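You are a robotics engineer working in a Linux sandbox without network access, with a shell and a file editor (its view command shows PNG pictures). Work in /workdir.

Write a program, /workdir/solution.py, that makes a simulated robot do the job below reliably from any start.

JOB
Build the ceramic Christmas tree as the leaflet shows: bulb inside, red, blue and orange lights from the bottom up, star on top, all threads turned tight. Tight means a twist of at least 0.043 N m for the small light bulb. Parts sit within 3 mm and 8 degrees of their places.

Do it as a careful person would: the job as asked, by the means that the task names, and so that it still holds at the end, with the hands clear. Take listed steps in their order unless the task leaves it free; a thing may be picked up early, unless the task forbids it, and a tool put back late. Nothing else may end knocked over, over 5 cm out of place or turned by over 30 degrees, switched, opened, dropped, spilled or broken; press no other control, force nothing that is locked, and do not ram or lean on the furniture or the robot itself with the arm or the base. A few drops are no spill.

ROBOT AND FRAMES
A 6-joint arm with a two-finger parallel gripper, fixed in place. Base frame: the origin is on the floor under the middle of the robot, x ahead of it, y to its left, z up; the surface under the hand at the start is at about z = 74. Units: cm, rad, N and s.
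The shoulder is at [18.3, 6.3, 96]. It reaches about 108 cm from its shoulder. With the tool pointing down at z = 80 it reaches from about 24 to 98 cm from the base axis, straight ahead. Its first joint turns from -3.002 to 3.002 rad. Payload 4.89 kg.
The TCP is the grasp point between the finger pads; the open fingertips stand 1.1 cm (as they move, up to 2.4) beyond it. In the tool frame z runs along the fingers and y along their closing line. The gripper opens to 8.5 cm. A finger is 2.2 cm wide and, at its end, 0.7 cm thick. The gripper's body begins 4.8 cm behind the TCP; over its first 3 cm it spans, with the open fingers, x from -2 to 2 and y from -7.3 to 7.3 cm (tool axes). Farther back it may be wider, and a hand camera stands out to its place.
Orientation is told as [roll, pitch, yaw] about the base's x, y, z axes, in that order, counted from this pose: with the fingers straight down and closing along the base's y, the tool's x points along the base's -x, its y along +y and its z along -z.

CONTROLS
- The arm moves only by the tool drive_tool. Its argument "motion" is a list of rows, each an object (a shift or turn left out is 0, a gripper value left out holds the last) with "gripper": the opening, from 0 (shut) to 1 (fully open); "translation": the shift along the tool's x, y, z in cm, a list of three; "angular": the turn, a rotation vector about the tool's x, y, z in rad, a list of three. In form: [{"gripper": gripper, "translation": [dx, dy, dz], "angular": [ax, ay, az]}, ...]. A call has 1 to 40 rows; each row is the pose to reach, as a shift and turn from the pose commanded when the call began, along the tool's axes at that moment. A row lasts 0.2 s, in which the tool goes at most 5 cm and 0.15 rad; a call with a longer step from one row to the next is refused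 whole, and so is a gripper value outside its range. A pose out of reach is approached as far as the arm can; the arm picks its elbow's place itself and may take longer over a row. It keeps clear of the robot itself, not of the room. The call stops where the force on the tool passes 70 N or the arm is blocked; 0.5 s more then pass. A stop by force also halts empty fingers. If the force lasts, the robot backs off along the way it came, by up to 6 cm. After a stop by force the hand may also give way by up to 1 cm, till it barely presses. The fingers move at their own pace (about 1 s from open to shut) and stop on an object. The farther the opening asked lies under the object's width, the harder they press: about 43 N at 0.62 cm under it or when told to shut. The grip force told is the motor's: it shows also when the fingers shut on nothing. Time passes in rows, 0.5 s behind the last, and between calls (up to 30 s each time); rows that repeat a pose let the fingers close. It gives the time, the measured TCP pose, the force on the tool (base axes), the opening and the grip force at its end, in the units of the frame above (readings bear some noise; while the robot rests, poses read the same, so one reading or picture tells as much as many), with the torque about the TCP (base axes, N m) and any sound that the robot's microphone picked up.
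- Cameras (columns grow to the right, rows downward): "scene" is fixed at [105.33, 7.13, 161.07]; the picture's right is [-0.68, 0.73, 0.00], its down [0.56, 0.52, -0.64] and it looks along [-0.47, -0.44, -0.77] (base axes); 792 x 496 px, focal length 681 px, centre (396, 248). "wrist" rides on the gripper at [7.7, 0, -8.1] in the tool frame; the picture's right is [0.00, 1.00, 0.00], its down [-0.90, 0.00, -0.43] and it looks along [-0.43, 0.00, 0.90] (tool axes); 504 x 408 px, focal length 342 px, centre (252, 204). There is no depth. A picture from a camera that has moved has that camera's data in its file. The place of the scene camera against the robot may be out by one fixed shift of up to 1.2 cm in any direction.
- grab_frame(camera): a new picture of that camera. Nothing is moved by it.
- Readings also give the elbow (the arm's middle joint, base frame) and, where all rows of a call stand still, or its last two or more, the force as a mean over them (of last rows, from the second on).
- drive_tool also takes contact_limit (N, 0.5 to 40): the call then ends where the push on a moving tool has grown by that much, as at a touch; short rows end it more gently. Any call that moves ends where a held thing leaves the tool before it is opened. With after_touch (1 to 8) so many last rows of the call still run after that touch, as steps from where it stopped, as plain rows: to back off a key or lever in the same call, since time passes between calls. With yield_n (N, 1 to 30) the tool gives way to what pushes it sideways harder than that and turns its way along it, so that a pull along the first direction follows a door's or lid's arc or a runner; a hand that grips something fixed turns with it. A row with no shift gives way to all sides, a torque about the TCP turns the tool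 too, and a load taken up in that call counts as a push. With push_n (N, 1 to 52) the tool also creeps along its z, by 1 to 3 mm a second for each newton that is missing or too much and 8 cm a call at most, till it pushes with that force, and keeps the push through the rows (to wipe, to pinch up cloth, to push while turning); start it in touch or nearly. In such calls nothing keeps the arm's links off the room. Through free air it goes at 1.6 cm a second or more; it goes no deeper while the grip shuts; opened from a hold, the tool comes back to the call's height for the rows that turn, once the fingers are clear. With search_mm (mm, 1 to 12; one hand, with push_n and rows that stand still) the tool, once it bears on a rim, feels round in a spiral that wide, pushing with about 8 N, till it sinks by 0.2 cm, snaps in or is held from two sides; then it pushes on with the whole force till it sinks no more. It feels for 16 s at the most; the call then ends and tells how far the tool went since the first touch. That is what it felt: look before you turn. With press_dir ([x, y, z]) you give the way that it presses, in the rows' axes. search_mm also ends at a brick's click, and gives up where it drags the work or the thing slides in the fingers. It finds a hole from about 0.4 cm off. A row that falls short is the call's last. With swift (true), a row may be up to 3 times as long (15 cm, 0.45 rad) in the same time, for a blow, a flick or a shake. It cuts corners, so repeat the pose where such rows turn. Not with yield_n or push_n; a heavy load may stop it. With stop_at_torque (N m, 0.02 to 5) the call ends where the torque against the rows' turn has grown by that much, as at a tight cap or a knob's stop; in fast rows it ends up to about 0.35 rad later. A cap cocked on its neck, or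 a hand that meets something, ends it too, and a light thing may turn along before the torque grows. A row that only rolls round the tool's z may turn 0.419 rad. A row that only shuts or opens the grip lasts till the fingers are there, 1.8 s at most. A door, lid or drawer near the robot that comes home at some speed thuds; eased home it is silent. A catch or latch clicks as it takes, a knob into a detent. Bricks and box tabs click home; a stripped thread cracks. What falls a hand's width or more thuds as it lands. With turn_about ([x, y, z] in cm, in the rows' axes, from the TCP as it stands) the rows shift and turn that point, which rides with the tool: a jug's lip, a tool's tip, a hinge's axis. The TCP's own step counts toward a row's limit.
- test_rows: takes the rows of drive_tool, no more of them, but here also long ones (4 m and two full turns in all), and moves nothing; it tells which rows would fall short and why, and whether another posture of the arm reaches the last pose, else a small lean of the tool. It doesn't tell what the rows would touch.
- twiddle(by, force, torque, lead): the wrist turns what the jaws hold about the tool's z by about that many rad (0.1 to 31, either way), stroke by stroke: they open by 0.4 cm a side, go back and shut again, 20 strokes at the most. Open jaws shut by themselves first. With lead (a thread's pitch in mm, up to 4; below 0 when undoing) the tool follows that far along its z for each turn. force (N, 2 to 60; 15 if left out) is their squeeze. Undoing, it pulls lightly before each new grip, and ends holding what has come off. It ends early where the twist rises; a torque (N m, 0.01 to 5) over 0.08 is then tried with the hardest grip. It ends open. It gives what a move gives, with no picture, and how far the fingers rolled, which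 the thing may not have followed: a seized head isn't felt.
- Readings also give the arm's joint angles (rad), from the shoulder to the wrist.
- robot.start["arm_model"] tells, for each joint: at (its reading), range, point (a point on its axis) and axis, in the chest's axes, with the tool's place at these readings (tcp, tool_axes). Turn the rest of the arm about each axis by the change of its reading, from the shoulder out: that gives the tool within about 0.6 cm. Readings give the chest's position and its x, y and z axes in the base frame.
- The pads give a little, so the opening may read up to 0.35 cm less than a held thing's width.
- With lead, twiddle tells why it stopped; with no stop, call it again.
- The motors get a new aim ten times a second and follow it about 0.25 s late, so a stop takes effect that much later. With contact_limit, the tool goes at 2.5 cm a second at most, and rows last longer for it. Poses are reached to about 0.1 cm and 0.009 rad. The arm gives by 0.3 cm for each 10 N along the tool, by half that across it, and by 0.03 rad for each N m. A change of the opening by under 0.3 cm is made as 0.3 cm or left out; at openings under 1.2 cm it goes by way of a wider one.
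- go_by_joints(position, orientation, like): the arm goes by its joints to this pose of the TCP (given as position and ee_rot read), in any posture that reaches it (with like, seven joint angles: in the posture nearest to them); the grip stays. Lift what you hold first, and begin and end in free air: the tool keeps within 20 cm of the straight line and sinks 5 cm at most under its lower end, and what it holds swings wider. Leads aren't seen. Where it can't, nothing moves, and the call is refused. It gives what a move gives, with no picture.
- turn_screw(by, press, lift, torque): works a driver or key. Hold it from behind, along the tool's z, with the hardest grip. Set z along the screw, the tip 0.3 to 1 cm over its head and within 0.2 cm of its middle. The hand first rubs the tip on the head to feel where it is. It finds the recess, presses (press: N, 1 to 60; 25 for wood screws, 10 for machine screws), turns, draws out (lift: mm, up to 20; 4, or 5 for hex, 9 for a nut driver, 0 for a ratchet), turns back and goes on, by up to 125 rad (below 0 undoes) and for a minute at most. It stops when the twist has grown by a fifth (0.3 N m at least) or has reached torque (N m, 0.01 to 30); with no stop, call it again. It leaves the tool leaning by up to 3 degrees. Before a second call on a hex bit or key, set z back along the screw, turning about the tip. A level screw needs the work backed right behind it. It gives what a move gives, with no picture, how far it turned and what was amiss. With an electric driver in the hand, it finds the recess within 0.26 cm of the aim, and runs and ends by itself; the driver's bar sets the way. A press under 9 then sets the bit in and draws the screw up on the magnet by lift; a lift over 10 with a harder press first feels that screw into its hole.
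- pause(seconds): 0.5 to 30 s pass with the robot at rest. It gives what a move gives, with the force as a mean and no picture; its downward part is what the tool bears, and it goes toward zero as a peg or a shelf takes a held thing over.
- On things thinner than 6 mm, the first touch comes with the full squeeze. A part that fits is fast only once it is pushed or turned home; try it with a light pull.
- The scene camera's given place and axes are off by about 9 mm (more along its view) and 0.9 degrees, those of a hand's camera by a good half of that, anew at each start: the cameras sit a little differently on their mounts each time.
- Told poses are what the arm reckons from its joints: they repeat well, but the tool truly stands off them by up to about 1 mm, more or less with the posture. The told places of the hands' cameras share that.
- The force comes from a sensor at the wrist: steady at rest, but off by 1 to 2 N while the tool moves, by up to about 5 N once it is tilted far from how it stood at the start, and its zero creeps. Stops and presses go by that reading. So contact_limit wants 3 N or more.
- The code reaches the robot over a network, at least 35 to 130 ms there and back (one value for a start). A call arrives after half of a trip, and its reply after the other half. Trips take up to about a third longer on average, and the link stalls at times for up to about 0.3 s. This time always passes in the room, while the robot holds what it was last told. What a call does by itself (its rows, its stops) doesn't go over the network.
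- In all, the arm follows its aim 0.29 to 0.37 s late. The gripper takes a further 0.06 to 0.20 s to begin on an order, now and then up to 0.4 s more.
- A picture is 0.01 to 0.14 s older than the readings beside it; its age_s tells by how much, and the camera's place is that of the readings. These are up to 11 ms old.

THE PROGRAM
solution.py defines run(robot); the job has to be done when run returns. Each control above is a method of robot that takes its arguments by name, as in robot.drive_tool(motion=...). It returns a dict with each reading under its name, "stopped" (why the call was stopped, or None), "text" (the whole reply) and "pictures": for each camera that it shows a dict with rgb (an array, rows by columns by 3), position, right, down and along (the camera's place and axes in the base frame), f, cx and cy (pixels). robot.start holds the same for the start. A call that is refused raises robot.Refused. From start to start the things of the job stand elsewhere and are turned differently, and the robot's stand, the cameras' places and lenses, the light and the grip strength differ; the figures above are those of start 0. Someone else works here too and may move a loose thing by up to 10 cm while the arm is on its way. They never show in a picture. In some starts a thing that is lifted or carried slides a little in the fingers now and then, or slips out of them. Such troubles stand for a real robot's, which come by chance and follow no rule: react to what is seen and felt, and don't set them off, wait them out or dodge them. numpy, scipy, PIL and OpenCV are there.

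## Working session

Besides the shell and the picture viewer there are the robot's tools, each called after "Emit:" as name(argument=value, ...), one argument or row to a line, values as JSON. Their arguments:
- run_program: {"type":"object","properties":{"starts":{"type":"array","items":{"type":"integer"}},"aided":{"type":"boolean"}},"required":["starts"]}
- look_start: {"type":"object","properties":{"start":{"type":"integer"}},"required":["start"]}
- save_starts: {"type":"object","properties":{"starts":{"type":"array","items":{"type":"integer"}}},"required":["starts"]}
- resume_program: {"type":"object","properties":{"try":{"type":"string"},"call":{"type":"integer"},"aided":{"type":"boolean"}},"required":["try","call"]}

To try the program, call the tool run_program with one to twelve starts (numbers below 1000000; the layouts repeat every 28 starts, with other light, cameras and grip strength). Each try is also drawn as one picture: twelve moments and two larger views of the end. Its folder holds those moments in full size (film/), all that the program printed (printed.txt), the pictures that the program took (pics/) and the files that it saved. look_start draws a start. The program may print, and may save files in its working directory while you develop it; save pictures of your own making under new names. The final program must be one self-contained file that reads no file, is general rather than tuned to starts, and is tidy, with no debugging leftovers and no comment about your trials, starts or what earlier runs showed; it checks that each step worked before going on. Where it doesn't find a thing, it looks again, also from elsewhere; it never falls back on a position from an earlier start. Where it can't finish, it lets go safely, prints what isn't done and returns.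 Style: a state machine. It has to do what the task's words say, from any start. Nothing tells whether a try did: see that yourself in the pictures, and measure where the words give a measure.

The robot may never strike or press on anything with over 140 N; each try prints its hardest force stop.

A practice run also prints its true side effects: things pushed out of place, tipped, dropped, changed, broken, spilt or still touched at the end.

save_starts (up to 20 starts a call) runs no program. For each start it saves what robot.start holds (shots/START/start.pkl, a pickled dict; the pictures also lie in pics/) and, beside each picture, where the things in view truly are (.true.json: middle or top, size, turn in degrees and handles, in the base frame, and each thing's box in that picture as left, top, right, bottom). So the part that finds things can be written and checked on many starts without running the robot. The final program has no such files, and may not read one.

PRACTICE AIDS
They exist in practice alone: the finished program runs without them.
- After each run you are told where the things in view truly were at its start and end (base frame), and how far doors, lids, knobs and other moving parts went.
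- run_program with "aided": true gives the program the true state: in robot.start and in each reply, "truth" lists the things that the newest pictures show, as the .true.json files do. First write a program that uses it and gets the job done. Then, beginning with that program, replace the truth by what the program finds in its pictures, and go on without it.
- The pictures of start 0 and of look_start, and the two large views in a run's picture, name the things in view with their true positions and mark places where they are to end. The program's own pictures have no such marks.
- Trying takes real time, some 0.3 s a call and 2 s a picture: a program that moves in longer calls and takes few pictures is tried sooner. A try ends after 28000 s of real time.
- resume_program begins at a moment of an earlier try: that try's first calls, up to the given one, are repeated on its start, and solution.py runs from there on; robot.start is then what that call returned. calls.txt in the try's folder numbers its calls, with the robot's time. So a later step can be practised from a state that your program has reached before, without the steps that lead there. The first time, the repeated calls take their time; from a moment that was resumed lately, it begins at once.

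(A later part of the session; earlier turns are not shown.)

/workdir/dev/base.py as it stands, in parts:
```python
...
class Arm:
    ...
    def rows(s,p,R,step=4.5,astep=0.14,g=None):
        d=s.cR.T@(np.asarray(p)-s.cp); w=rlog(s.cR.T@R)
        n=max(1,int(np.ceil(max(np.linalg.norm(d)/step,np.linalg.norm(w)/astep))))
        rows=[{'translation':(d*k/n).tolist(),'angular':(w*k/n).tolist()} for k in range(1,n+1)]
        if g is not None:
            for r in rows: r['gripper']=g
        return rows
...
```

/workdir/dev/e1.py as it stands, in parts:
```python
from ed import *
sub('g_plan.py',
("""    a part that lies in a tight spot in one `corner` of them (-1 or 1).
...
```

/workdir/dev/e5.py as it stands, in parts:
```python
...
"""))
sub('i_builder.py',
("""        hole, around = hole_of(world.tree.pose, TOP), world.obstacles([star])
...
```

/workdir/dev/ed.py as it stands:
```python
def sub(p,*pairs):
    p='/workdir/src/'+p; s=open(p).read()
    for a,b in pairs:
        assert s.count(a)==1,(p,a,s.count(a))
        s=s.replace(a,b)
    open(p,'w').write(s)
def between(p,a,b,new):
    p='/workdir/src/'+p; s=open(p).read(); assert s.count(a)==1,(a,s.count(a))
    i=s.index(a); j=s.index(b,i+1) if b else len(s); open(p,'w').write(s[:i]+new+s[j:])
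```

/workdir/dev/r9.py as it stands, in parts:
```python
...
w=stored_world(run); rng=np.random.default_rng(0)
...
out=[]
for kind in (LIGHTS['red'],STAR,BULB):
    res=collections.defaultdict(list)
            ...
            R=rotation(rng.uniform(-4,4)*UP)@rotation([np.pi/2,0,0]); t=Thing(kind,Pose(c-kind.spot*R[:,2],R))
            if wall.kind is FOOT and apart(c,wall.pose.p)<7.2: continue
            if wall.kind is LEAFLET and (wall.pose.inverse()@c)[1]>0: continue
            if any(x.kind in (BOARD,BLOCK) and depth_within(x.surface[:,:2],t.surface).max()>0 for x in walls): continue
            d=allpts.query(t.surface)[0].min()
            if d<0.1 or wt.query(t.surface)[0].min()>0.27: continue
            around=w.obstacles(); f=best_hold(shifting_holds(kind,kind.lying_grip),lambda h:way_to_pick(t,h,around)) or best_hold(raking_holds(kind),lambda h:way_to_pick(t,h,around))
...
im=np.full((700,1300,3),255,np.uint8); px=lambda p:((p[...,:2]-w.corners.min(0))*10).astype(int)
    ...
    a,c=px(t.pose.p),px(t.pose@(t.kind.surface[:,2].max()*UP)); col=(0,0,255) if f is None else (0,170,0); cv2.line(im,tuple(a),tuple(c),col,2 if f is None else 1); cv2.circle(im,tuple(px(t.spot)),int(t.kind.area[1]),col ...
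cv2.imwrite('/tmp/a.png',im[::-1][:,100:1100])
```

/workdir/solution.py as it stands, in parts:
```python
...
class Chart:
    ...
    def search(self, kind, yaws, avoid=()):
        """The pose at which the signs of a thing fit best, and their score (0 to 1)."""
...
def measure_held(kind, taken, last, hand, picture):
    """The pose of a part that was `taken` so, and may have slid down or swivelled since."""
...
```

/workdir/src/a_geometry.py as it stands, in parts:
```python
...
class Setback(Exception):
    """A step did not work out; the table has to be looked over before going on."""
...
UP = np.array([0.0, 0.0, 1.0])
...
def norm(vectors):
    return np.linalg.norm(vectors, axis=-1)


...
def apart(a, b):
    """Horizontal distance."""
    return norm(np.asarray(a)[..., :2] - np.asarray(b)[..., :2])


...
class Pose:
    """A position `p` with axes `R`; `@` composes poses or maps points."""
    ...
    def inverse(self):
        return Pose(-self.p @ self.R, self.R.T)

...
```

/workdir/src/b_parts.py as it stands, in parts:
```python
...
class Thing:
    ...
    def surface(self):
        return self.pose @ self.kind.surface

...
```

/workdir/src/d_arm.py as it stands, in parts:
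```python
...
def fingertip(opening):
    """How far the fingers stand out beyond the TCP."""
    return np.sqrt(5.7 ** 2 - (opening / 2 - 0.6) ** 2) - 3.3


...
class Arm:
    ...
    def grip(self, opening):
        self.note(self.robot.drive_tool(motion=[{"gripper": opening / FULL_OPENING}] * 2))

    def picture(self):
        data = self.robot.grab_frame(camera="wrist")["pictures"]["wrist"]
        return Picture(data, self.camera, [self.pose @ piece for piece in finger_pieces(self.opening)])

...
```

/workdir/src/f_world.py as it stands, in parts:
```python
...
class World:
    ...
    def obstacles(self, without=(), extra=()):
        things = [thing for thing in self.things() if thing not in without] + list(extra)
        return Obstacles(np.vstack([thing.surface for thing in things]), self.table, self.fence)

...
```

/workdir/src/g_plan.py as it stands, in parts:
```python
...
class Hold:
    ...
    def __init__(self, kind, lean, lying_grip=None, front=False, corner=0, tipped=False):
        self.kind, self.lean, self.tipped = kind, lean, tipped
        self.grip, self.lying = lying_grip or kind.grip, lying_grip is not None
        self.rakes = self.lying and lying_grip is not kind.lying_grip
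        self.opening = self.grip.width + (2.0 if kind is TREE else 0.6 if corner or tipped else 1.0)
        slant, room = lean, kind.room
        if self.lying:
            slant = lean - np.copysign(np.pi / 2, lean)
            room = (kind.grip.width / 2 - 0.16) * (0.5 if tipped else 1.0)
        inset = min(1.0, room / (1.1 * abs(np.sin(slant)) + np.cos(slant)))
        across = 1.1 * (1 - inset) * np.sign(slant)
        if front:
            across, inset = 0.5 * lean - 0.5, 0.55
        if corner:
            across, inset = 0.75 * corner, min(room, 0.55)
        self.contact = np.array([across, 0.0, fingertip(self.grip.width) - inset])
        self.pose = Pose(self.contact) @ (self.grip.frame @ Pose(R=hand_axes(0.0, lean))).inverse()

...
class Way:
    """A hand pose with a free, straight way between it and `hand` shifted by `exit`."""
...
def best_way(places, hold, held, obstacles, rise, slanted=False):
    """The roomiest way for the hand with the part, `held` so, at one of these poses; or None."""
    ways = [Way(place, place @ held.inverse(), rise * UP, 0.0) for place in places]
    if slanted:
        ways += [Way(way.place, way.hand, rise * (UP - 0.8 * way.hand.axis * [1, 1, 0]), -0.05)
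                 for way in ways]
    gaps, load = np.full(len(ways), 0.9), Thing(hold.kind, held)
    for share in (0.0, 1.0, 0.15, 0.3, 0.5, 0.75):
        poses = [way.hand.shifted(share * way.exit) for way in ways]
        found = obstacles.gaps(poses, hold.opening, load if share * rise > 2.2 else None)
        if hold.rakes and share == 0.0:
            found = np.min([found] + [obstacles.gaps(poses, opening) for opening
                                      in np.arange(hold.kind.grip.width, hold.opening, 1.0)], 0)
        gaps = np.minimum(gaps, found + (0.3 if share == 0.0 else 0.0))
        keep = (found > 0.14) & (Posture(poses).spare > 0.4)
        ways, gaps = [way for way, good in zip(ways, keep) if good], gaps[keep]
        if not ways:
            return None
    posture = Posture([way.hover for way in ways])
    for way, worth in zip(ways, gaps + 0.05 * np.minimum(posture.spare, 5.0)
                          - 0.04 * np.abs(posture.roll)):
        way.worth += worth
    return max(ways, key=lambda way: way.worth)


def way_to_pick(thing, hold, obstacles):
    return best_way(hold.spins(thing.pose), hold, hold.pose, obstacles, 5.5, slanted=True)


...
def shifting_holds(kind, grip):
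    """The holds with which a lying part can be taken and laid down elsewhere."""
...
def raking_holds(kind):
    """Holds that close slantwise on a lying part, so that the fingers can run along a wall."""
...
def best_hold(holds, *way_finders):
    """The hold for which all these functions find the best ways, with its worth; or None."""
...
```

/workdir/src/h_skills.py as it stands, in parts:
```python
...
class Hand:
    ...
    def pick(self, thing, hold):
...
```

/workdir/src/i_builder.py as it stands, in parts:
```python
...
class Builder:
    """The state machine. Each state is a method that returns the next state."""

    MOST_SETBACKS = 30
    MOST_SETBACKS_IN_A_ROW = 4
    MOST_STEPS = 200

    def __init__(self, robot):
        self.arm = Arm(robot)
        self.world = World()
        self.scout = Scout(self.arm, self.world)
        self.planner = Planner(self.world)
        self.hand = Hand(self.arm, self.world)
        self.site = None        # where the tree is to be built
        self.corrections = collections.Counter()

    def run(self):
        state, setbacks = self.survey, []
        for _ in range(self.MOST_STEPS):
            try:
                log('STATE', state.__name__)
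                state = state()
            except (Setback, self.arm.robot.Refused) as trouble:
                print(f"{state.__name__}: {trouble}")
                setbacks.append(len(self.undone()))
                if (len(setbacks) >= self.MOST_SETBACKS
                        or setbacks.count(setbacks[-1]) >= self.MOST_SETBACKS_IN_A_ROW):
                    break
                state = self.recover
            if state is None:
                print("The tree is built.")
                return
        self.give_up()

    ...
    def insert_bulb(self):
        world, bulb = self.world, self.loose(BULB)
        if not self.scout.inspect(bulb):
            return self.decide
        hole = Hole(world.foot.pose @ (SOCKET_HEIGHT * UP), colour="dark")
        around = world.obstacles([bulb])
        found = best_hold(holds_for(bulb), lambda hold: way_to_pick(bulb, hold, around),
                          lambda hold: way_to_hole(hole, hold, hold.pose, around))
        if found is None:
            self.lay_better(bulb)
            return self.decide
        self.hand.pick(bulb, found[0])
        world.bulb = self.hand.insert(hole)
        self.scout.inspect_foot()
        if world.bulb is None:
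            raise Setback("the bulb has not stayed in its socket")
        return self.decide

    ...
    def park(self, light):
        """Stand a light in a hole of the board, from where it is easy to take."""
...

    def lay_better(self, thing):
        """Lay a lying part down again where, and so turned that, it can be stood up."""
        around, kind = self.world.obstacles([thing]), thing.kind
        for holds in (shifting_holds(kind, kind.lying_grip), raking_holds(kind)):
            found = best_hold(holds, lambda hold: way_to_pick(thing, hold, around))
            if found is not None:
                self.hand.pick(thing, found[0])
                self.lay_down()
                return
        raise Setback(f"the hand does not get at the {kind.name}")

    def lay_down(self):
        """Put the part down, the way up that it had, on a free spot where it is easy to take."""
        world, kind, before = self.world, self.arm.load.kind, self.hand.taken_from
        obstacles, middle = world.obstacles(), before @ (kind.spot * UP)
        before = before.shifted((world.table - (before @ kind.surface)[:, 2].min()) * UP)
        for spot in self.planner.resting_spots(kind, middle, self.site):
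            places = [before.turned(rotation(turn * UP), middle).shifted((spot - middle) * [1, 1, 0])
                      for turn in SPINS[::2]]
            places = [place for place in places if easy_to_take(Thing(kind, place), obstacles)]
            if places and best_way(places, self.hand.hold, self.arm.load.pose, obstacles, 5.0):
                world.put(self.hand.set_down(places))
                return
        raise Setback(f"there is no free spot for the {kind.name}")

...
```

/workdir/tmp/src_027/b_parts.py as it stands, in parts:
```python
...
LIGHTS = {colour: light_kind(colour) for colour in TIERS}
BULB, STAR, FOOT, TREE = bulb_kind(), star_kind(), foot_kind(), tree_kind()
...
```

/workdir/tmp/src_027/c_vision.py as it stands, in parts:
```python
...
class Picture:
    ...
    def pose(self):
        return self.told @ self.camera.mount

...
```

View /tmp/a.png

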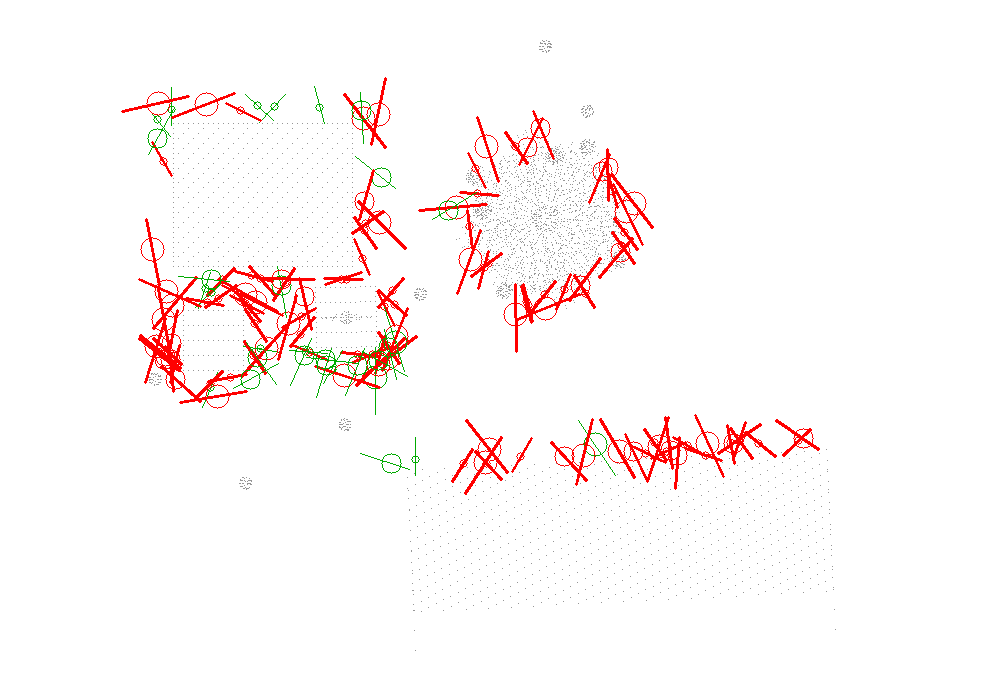

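```bash
cd /workdir/dev; python - <<'EOF'
from ed import *
between('g_plan.py','        slant, room = lean, kind.room','        self.pose = Pose(self.contact)','''        slant, room, deepest = lean, kind.room, 1.0
        if self.lying:
            slant = lean - np.copysign(np.pi / 2, lean)
            room = (kind.grip.width / 2 - 0.16) * (0.5 if tipped else 1.0)
            deepest = kind.grip.width / 2 - 0.26
        inset = min(deepest, room / (1.1 * abs(np.sin(slant)) + np.cos(slant)))
        across = 1.1 * (1 - inset) * np.sign(slant)
        if front:
            across, inset = 0.5 * lean - 0.5, 0.55
        if corner:
            across, inset = 0.8 * corner, min(inset, 0.55)
        closed = kind.grip.width if self.rakes else self.grip.width
        self.contact = np.array([across, 0.0, fingertip(closed) - inset])
''')
s=open('r9.py').read()
s=s.replace("if wall.kind is FOOT and apart(c,wall.pose.p)<7.2: continue","if apart(t.surface,w.foot.pose.p).min()<7.2: continue").replace("(wall.pose.inverse()@c)[1]>0","(wall.pose.inverse()@t.surface@[0,1,-.53]).max()>0").replace("for kind in (LIGHTS['red'],STAR,BULB):","for kind in [(LIGHTS['red'],),(STAR,BULB)][int(sys.argv[2])]:").replace("'/tmp/a.png',im[::-1][:,100:1100]","f'/tmp/a{sys.argv[2]}.png',im[::-1][50:520,130:980]").replace("d<0.1 or","d<0.17 or").replace(">0.27",">0.3")
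open('r9.py','w').write(s)
EOF
python r9.py 027_start35 0 & python r9.py 027_start35 1; wait; python tile.py /tmp/a.png 1 2 /tmp/a0.png /tmp/a1.png
```

```text
tree on foot True 6
star {'board': [0, 1, 1, 1, 0, 0, 1], 'foot': [0, -1, -1, -1, -1, -1, -1], 'leaflet': [-1, 1, -1, 1, -1, 0, 1], 'block': [0, 1, 0, 1, 0, -1, 1, 1, -1, 1, -1, 0, 1, -1]}
tree on foot True 6
red light {'board': [1, 1, 1, 1, 0, 1, 1, 1, 1, 1, 0, 0, 0, -1], 'foot': [-1, -1, 1, -1, -1, -1, -1, -1, 0, -1, -1, 1, -1, -1], 'leaflet': [-1, -1, -1, 0, -1, 0, -1, -1, -1, 0, -1, -1, 0, 0], 'block': [0, 1, 1, 1, 0, 1, 0, 0, 0, 1, 0, 1, 1, 1, 1, 0, -1, -1, 0, 1, 0, 0, -1, -1, 1, 1, 0, 0]}
bulb {'board': [1, 1, 0, 1, 1, 1, 0], 'foot': [-1, -1, -1, -1, -1, -1, -1], 'leaflet': [0, -1, 0, 1, -1, 0, 1], 'block': [0, 1, 0, 1, 0, -1, 1, 1, 1, -1, -1, 1, 0, 1]}
```

View /tmp/a.png

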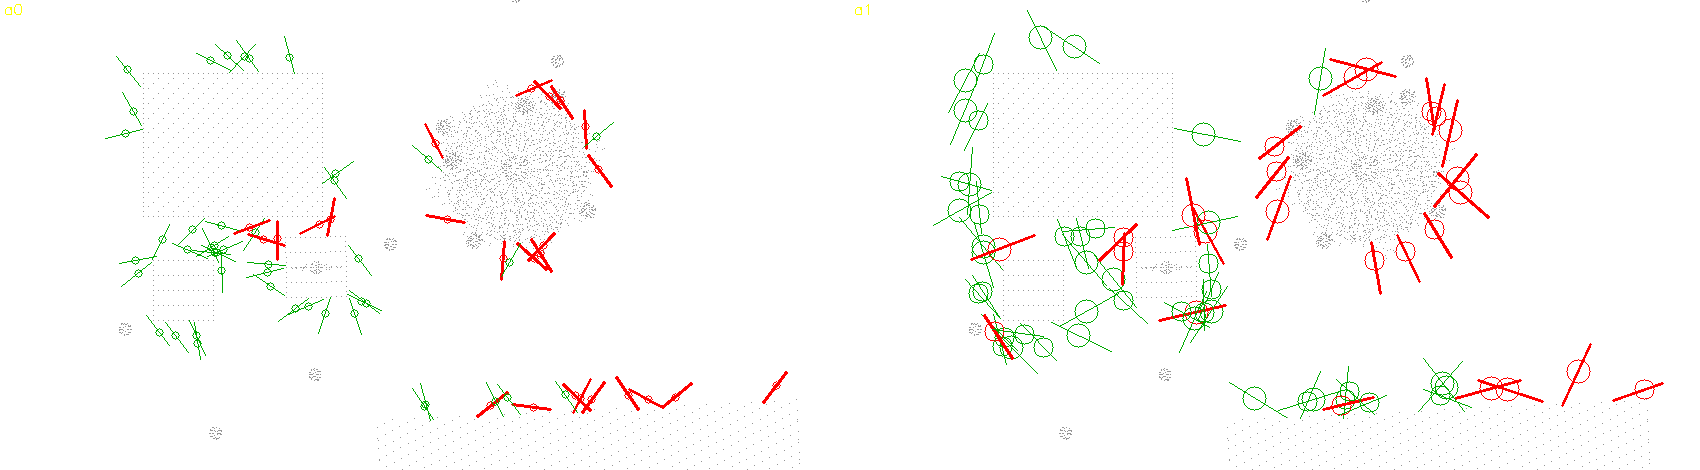

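```bash
cd /workdir/dev; python - <<'EOF'
from ed import *
sub('g_plan.py',
('''    if slanted:
        ways += [Way(way.place, way.hand, rise * (UP - 0.8 * way.hand.axis * [1, 1, 0]), -0.05)
                 for way in ways]
''','''    if slanted:
        ways += [Way(way.place, way.hand, rise * (up * UP - out * way.hand.axis * [1, 1, 0]), worth)
                 for way in ways for up, out, worth in [(1.0, 0.8, -0.05)] + [(0.6, 1.5, -0.3)] * hold.lying]
'''))
between('i_builder.py','    def lay_better(self, thing):','    def lay_down(self):','''    def free_up(self, thing):
        """Lay a part that cannot be stood up as it lies down elsewhere, or park its neighbour."""
        world, kind, around = self.world, thing.kind, self.world.obstacles([thing])
        for holds in (shifting_holds(kind, kind.lying_grip), raking_holds(kind)) * bool(thing.lies):
            found = best_hold(holds, lambda hold: way_to_pick(thing, hold, around))
            if found is not None:
                self.hand.pick(thing, found[0])
                self.lay_down()
                return
        near = [other for other in world.loose if other is not thing and other.kind is not BULB
                and apart(other.spot, thing.spot) < 9.0]
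        if not near or self.corrections["neighbour"] >= 6:
            raise Setback(f"the hand does not get at the {kind.name}")
        self.corrections["neighbour"] += 1
        self.park(min(near, key=lambda other: apart(other.spot, thing.spot) + 4.0 * other.lies))

''')
s=open('../src/i_builder.py').read().replace('self.lay_better(','self.free_up(')
s=s.replace('''            except (Setback, self.arm.robot.Refused) as trouble:''','''            except self.troubles as trouble:''')
s=s.replace('''        self.corrections = collections.Counter()
''','''        self.corrections = collections.Counter()
        # The last two are raised where a fit makes no sense of a picture.
        self.troubles = Setback, robot.Refused, ValueError, cv2.error
''')
open('../src/i_builder.py','w').write(s)
EOF
cat > x_chaos.py <<'EOF'
# practice only: lets go of carried parts now and then, to exercise the recovery
CHAOS=dict(light=0.16,star=0.6,bulb=0.25,foot=0.0,tree=0.0); MOST=dict(light=5,star=2,bulb=1,foot=1,tree=1)
class Clumsy:
    def __init__(s,robot):
        s.r=robot; s.start=robot.start; s.Refused=robot.Refused; s.b=None; s.count=collections.Counter()
        s.rng=np.random.default_rng(int(abs(robot.start['position'][0])*1000)+7)
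    def __getattr__(s,n): return getattr(s.r,n)
    def drive_tool(s,motion,**kw):
        load=s.b.arm.load
        if load is not None and not kw and len(motion)>6 and norm(np.array(motion[-1]['translation']))>4:
            k=load.kind.name.split()[-1]
            if s.count[k]<MOST[k] and s.rng.uniform()<CHAOS[k]:
                s.count[k]+=1; cut=s.rng.integers(1,len(motion)-1); rows=[dict(r) for r in motion[:cut+3]]; w=s.b.hand.width
                for r in rows[cut:]: r['gripper']=min(1,(w+0.8)/8.5)
                s.r.drive_tool(motion=rows+rows[-1:]*2)
                rep=dict(s.r.drive_tool(motion=[{'gripper':max(w-load.kind.squeeze,0)/8.5}]*2)); rep['stopped']='PRACTICE DROP of the '+k+' at z %.0f'%rep['position'][2]
                return rep
        return s.r.drive_tool(motion=motion,**kw)
def run(robot):
    c=Clumsy(robot); c.b=Builder(c); c.b.run()
EOF
sed -i 's/MOST_SETBACKS_IN_A_ROW = 4/MOST_SETBACKS_IN_A_ROW = 7/' ../src/i_builder.py
python r9.py 027_start35 0; cd ..; python dev/build.py dev/x_chaos.py dev/rec.py; cp -r src tmp/src_028
```

```text
tree on foot True 6
red light {'board': [1, 1, 1, 1, 0, 1, 1, 1, 1, 1, 0, 0, 0, -1], 'foot': [-1, -1, 1, -1, -1, -1, -1, -1, 0, -1, -1, 1, -1, -1], 'leaflet': [-1, -1, -1, 0, -1, 0, -1, -1, -1, 0, -1, -1, 0, 0], 'block': [0, 1, 1, 1, 0, 1, 0, 0, 0, 1, 0, 1, 1, 1, 1, 0, -1, -1, 0, 1, 0, 0, -1, -1, 1, 1, 0, 0]}
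2591 lines
```

Emit:
run_program(
  starts=[105],
  aided=true,
)

```text
start 105: the program ran to its end; ended at 1838 s after 862 calls; force stops 0; side effects: none; picture: runs/032_start105/film.png
truly, at the start (base frame, cm): ceramic tree foot middle [60.8, -53.6, 76.8], turned -82.0 degrees; ceramic tree middle [90.5, -48.9, 83.9], turned -175.0 degrees; red peg light middle [40.4, -28.7, 75.9], turned -6.0 degrees; red peg light middle [37.8, -32.1, 75.9], turned 46.0 degrees; red peg light middle [54.9, -34.2, 75.9], turned 63.0 degrees; red peg light middle [33.5, -27.4, 75.9], turned -56.0 degrees; blue peg light middle [71.4, -29.9, 75.9], turned -6.0 degrees; blue peg light middle [62.6, -42.3, 75.9], turned -34.0 degrees; blue peg light middle [48.6, -76.3, 75.9], turned 115.0 degrees; blue peg light middle [72.3, -40.6, 75.9], turned -8.0 degrees; orange peg light middle [22.8, -47.0, 75.9], turned -102.0 degrees; orange peg light middle [54.6, -41.6, 75.9], turned -175.0 degrees; orange peg light middle [75.8, -51.1, 75.9], turned 116.0 degrees; orange peg light middle [61.2, -36.3, 75.9], turned 21.0 degrees; tree star middle [46.2, -56.8, 78.1], turned -175.0 degrees; small light bulb middle [48.8, -30.7, 75.1], turned 148.0 degrees
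truly, at the end (base frame, cm): ceramic tree foot middle [60.8, -53.5, 76.8], turned -87.0 degrees; ceramic tree middle [60.9, -53.6, 87.5], turned 150.0 degrees; red peg light middle [56.7, -60.8, 81.9], turned 88.0 degrees; red peg light middle [65.0, -46.4, 81.9], turned -7.0 degrees; red peg light middle [53.7, -49.4, 81.9], turned 78.0 degrees; red peg light middle [68.1, -57.8, 81.9], turned -159.0 degrees; blue peg light middle [54.6, -52.8, 86.9], turned 14.0 degrees; blue peg light middle [60.1, -59.9, 86.9], turned -172.0 degrees; blue peg light middle [67.1, -54.5, 86.9], turned -79.0 degrees; blue peg light middle [61.7, -47.4, 86.9], turned -60.0 degrees; orange peg light middle [59.8, -49.4, 91.5], turned -20.0 degrees; orange peg light middle [62.0, -57.9, 91.5], turned -14.0 degrees; orange peg light middle [56.6, -54.7, 91.5], turned -174.0 degrees; orange peg light middle [65.1, -52.5, 91.5], turned -98.0 degrees; tree star middle [60.8, -53.6, 99.6], turned 149.0 degrees; star holder middle [46.2, -56.8, 75.0], turned -175.0 degrees
[197] fit_light: the arm stopped: PRACTICE DROP of the light at z 83
[291] fit_light: the arm stopped: PRACTICE DROP of the light at z 83
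[364] fit_light: the arm stopped: PRACTICE DROP of the light at z 83
[442] fit_light: the arm stopped: PRACTICE DROP of the light at z 84
[513] fit_light: the arm stopped: PRACTICE DROP of the light at z 83
[719] fit_star: the arm stopped: PRACTICE DROP of the star at z 85
[776] fit_star: the arm stopped: PRACTICE DROP of the star at z 85
[862] The tree is built.
cpu 171 calls 862
```

```bash
cd /workdir
ls runs | tail -4; grep -v -E "STATE (decide|recover|survey)|twiddle" runs/032_start105/log.txt | awk -F'[][]' '$2>=170' | cut -c1-135 | grep -E "!!|star|missing|set_down|lean (0.7|0.85|1)" | head -50; tail -5 solution.py | cut -c1-120
```

```text
027_start36
027_start37
027_start38
032_start105
[197] !! fit_light: the arm stopped: PRACTICE DROP of the light at z 83
[291] !! fit_light: the arm stopped: PRACTICE DROP of the light at z 83
[364] !! fit_light: the arm stopped: PRACTICE DROP of the light at z 83
[442] !! fit_light: the arm stopped: PRACTICE DROP of the light at z 84
[495] insert blue light lean 0.85 miss [0. 0.] sunk 0.68/0.52 now [ 0.03 -0.04] tilt 0.01 F [-0.6  0.1 -0.9]
[513] !! fit_light: the arm stopped: PRACTICE DROP of the light at z 83
[588] insert blue light lean 0.85 miss [0. 0.] sunk 0.75/0.59 now [0.02 0.02] tilt 0.01 F [-1.  -0.3 -0.7]
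[697] STATE fit_star
[719] !! fit_star: the arm stopped: PRACTICE DROP of the star at z 85
[755] STATE fit_star
[776] !! fit_star: the arm stopped: PRACTICE DROP of the star at z 85
[817] STATE fit_star
[839] held star [-0.   -0.    0.12] turn [ 0.01 -0.    0.03] share 0.63 0.67
[844] insert star lean 0.2 miss [0. 0.] sunk 1.22/1.25 now [-0.01  0.02] tilt 0.01 F [-0.3 -0.9 -0.3]
[860] star [0.01 0.05 0.03] askew 0.015 tilt 0.016
[862] !! The tree is built.
    np.set_printoptions(precision=2,suppress=True,linewidth=170)
    REC=Recorder(robot); t=_tm.process_time()
    try: _run(REC)
    except Exception: print('EXC',_tb.format_exc())
    finally: REC.save(); open('log.txt','w').write('\n'.join(_LOG)+'\n'); _print('cpu %.0f calls %d'%(_tm.process_time()
```

```bash
cd /workdir; ls; wc -l src/*.py; cat dev/x_chaos.py; cat dev/rec.py; cat dev/build.py
```

```text
dev
pics
runs
shots
solution.py
src
start0
tmp
   155 src/a_geometry.py
   169 src/b_parts.py
   396 src/c_vision.py
   309 src/d_arm.py
   229 src/e_find.py
   412 src/f_world.py
   307 src/g_plan.py
   227 src/h_skills.py
   336 src/i_builder.py
  2540 total
# practice only: lets go of carried parts now and then, to exercise the recovery
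CHAOS=dict(light=0.16,star=0.6,bulb=0.25,foot=0.0,tree=0.0); MOST=dict(light=5,star=2,bulb=1,foot=1,tree=1)
class Clumsy:
    def __init__(s,robot):
        s.r=robot; s.start=robot.start; s.Refused=robot.Refused; s.b=None; s.count=collections.Counter()
        s.rng=np.random.default_rng(int(abs(robot.start['position'][0])*1000)+7)
    def __getattr__(s,n): return getattr(s.r,n)
    def drive_tool(s,motion,**kw):
        load=s.b.arm.load
        if load is not None and not kw and len(motion)>6 and norm(np.array(motion[-1]['translation']))>4:
            k=load.kind.name.split()[-1]
            if s.count[k]<MOST[k] and s.rng.uniform()<CHAOS[k]:
                s.count[k]+=1; cut=s.rng.integers(1,len(motion)-1); rows=[dict(r) for r in motion[:cut+3]]; w=s.b.hand.width
                for r in rows[cut:]: r['gripper']=min(1,(w+0.8)/8.5)
                s.r.drive_tool(motion=rows+rows[-1:]*2)
                rep=dict(s.r.drive_tool(motion=[{'gripper':max(w-load.kind.squeeze,0)/8.5}]*2)); rep['stopped']='PRACTICE DROP of the '+k+' at z %.0f'%rep['position'][2]
                return rep
        return s.r.drive_tool(motion=motion,**kw)
def run(robot):
    c=Clumsy(robot); c.b=Builder(c); c.b.run()
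import pickle as _pk, time as _tm, traceback as _tb
class Recorder:
    def __init__(s,robot):
        s.r=robot; s.start=robot.start; s.Refused=robot.Refused; s.log=[('start',{},s.slim(robot.start))]; s.n=0
    def slim(s,rep):
        rep=dict(rep)
        if rep.get('pictures'):
            rep['pictures']={k:{**v,'rgb':cv2.imencode('.png',np.ascontiguousarray(v['rgb']))[1]} for k,v in rep['pictures'].items()}
        return rep
    def __getattr__(s,name):
        def call(**kw):
            rep=getattr(s.r,name)(**kw); s.n+=1; s.log.append((name,kw,s.slim(rep))); return rep
        return call
    def save(s): _pk.dump(s.log,open('log.pkl','wb'))
_LOG=[]
def log(*a): _LOG.append('[%d] '%REC.n+' '.join(str(x) for x in a))
_print=print
def print(*a): log("!!",*a); _print("[%d]"%REC.n," ".join(map(str,a))[:(900 if a[0]=="EXC" else 90)] if a[0]!="EXC" else "EXC "+a[1][-300:])
_run=run
def run(robot):
    global REC
    np.set_printoptions(precision=2,suppress=True,linewidth=170)
    REC=Recorder(robot); t=_tm.process_time()
    try: _run(REC)
    except Exception: print('EXC',_tb.format_exc())
    finally: REC.save(); open('log.txt','w').write('\n'.join(_LOG)+'\n'); _print('cpu %.0f calls %d'%(_tm.process_time()-t,REC.n))
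"""build.py [tail.py] : concatenates src parts (and a dev tail) into solution.py"""
import glob,sys
text=''.join(open(f).read() for f in sorted(glob.glob('/workdir/src/[a-z]_*.py')))
for t in sys.argv[1:]: text+='\n\n'+open(t).read()
open('/workdir/solution.py','w').write(text.rstrip('\n')+'\n')
print(len(text.split('\n')),'lines')
```

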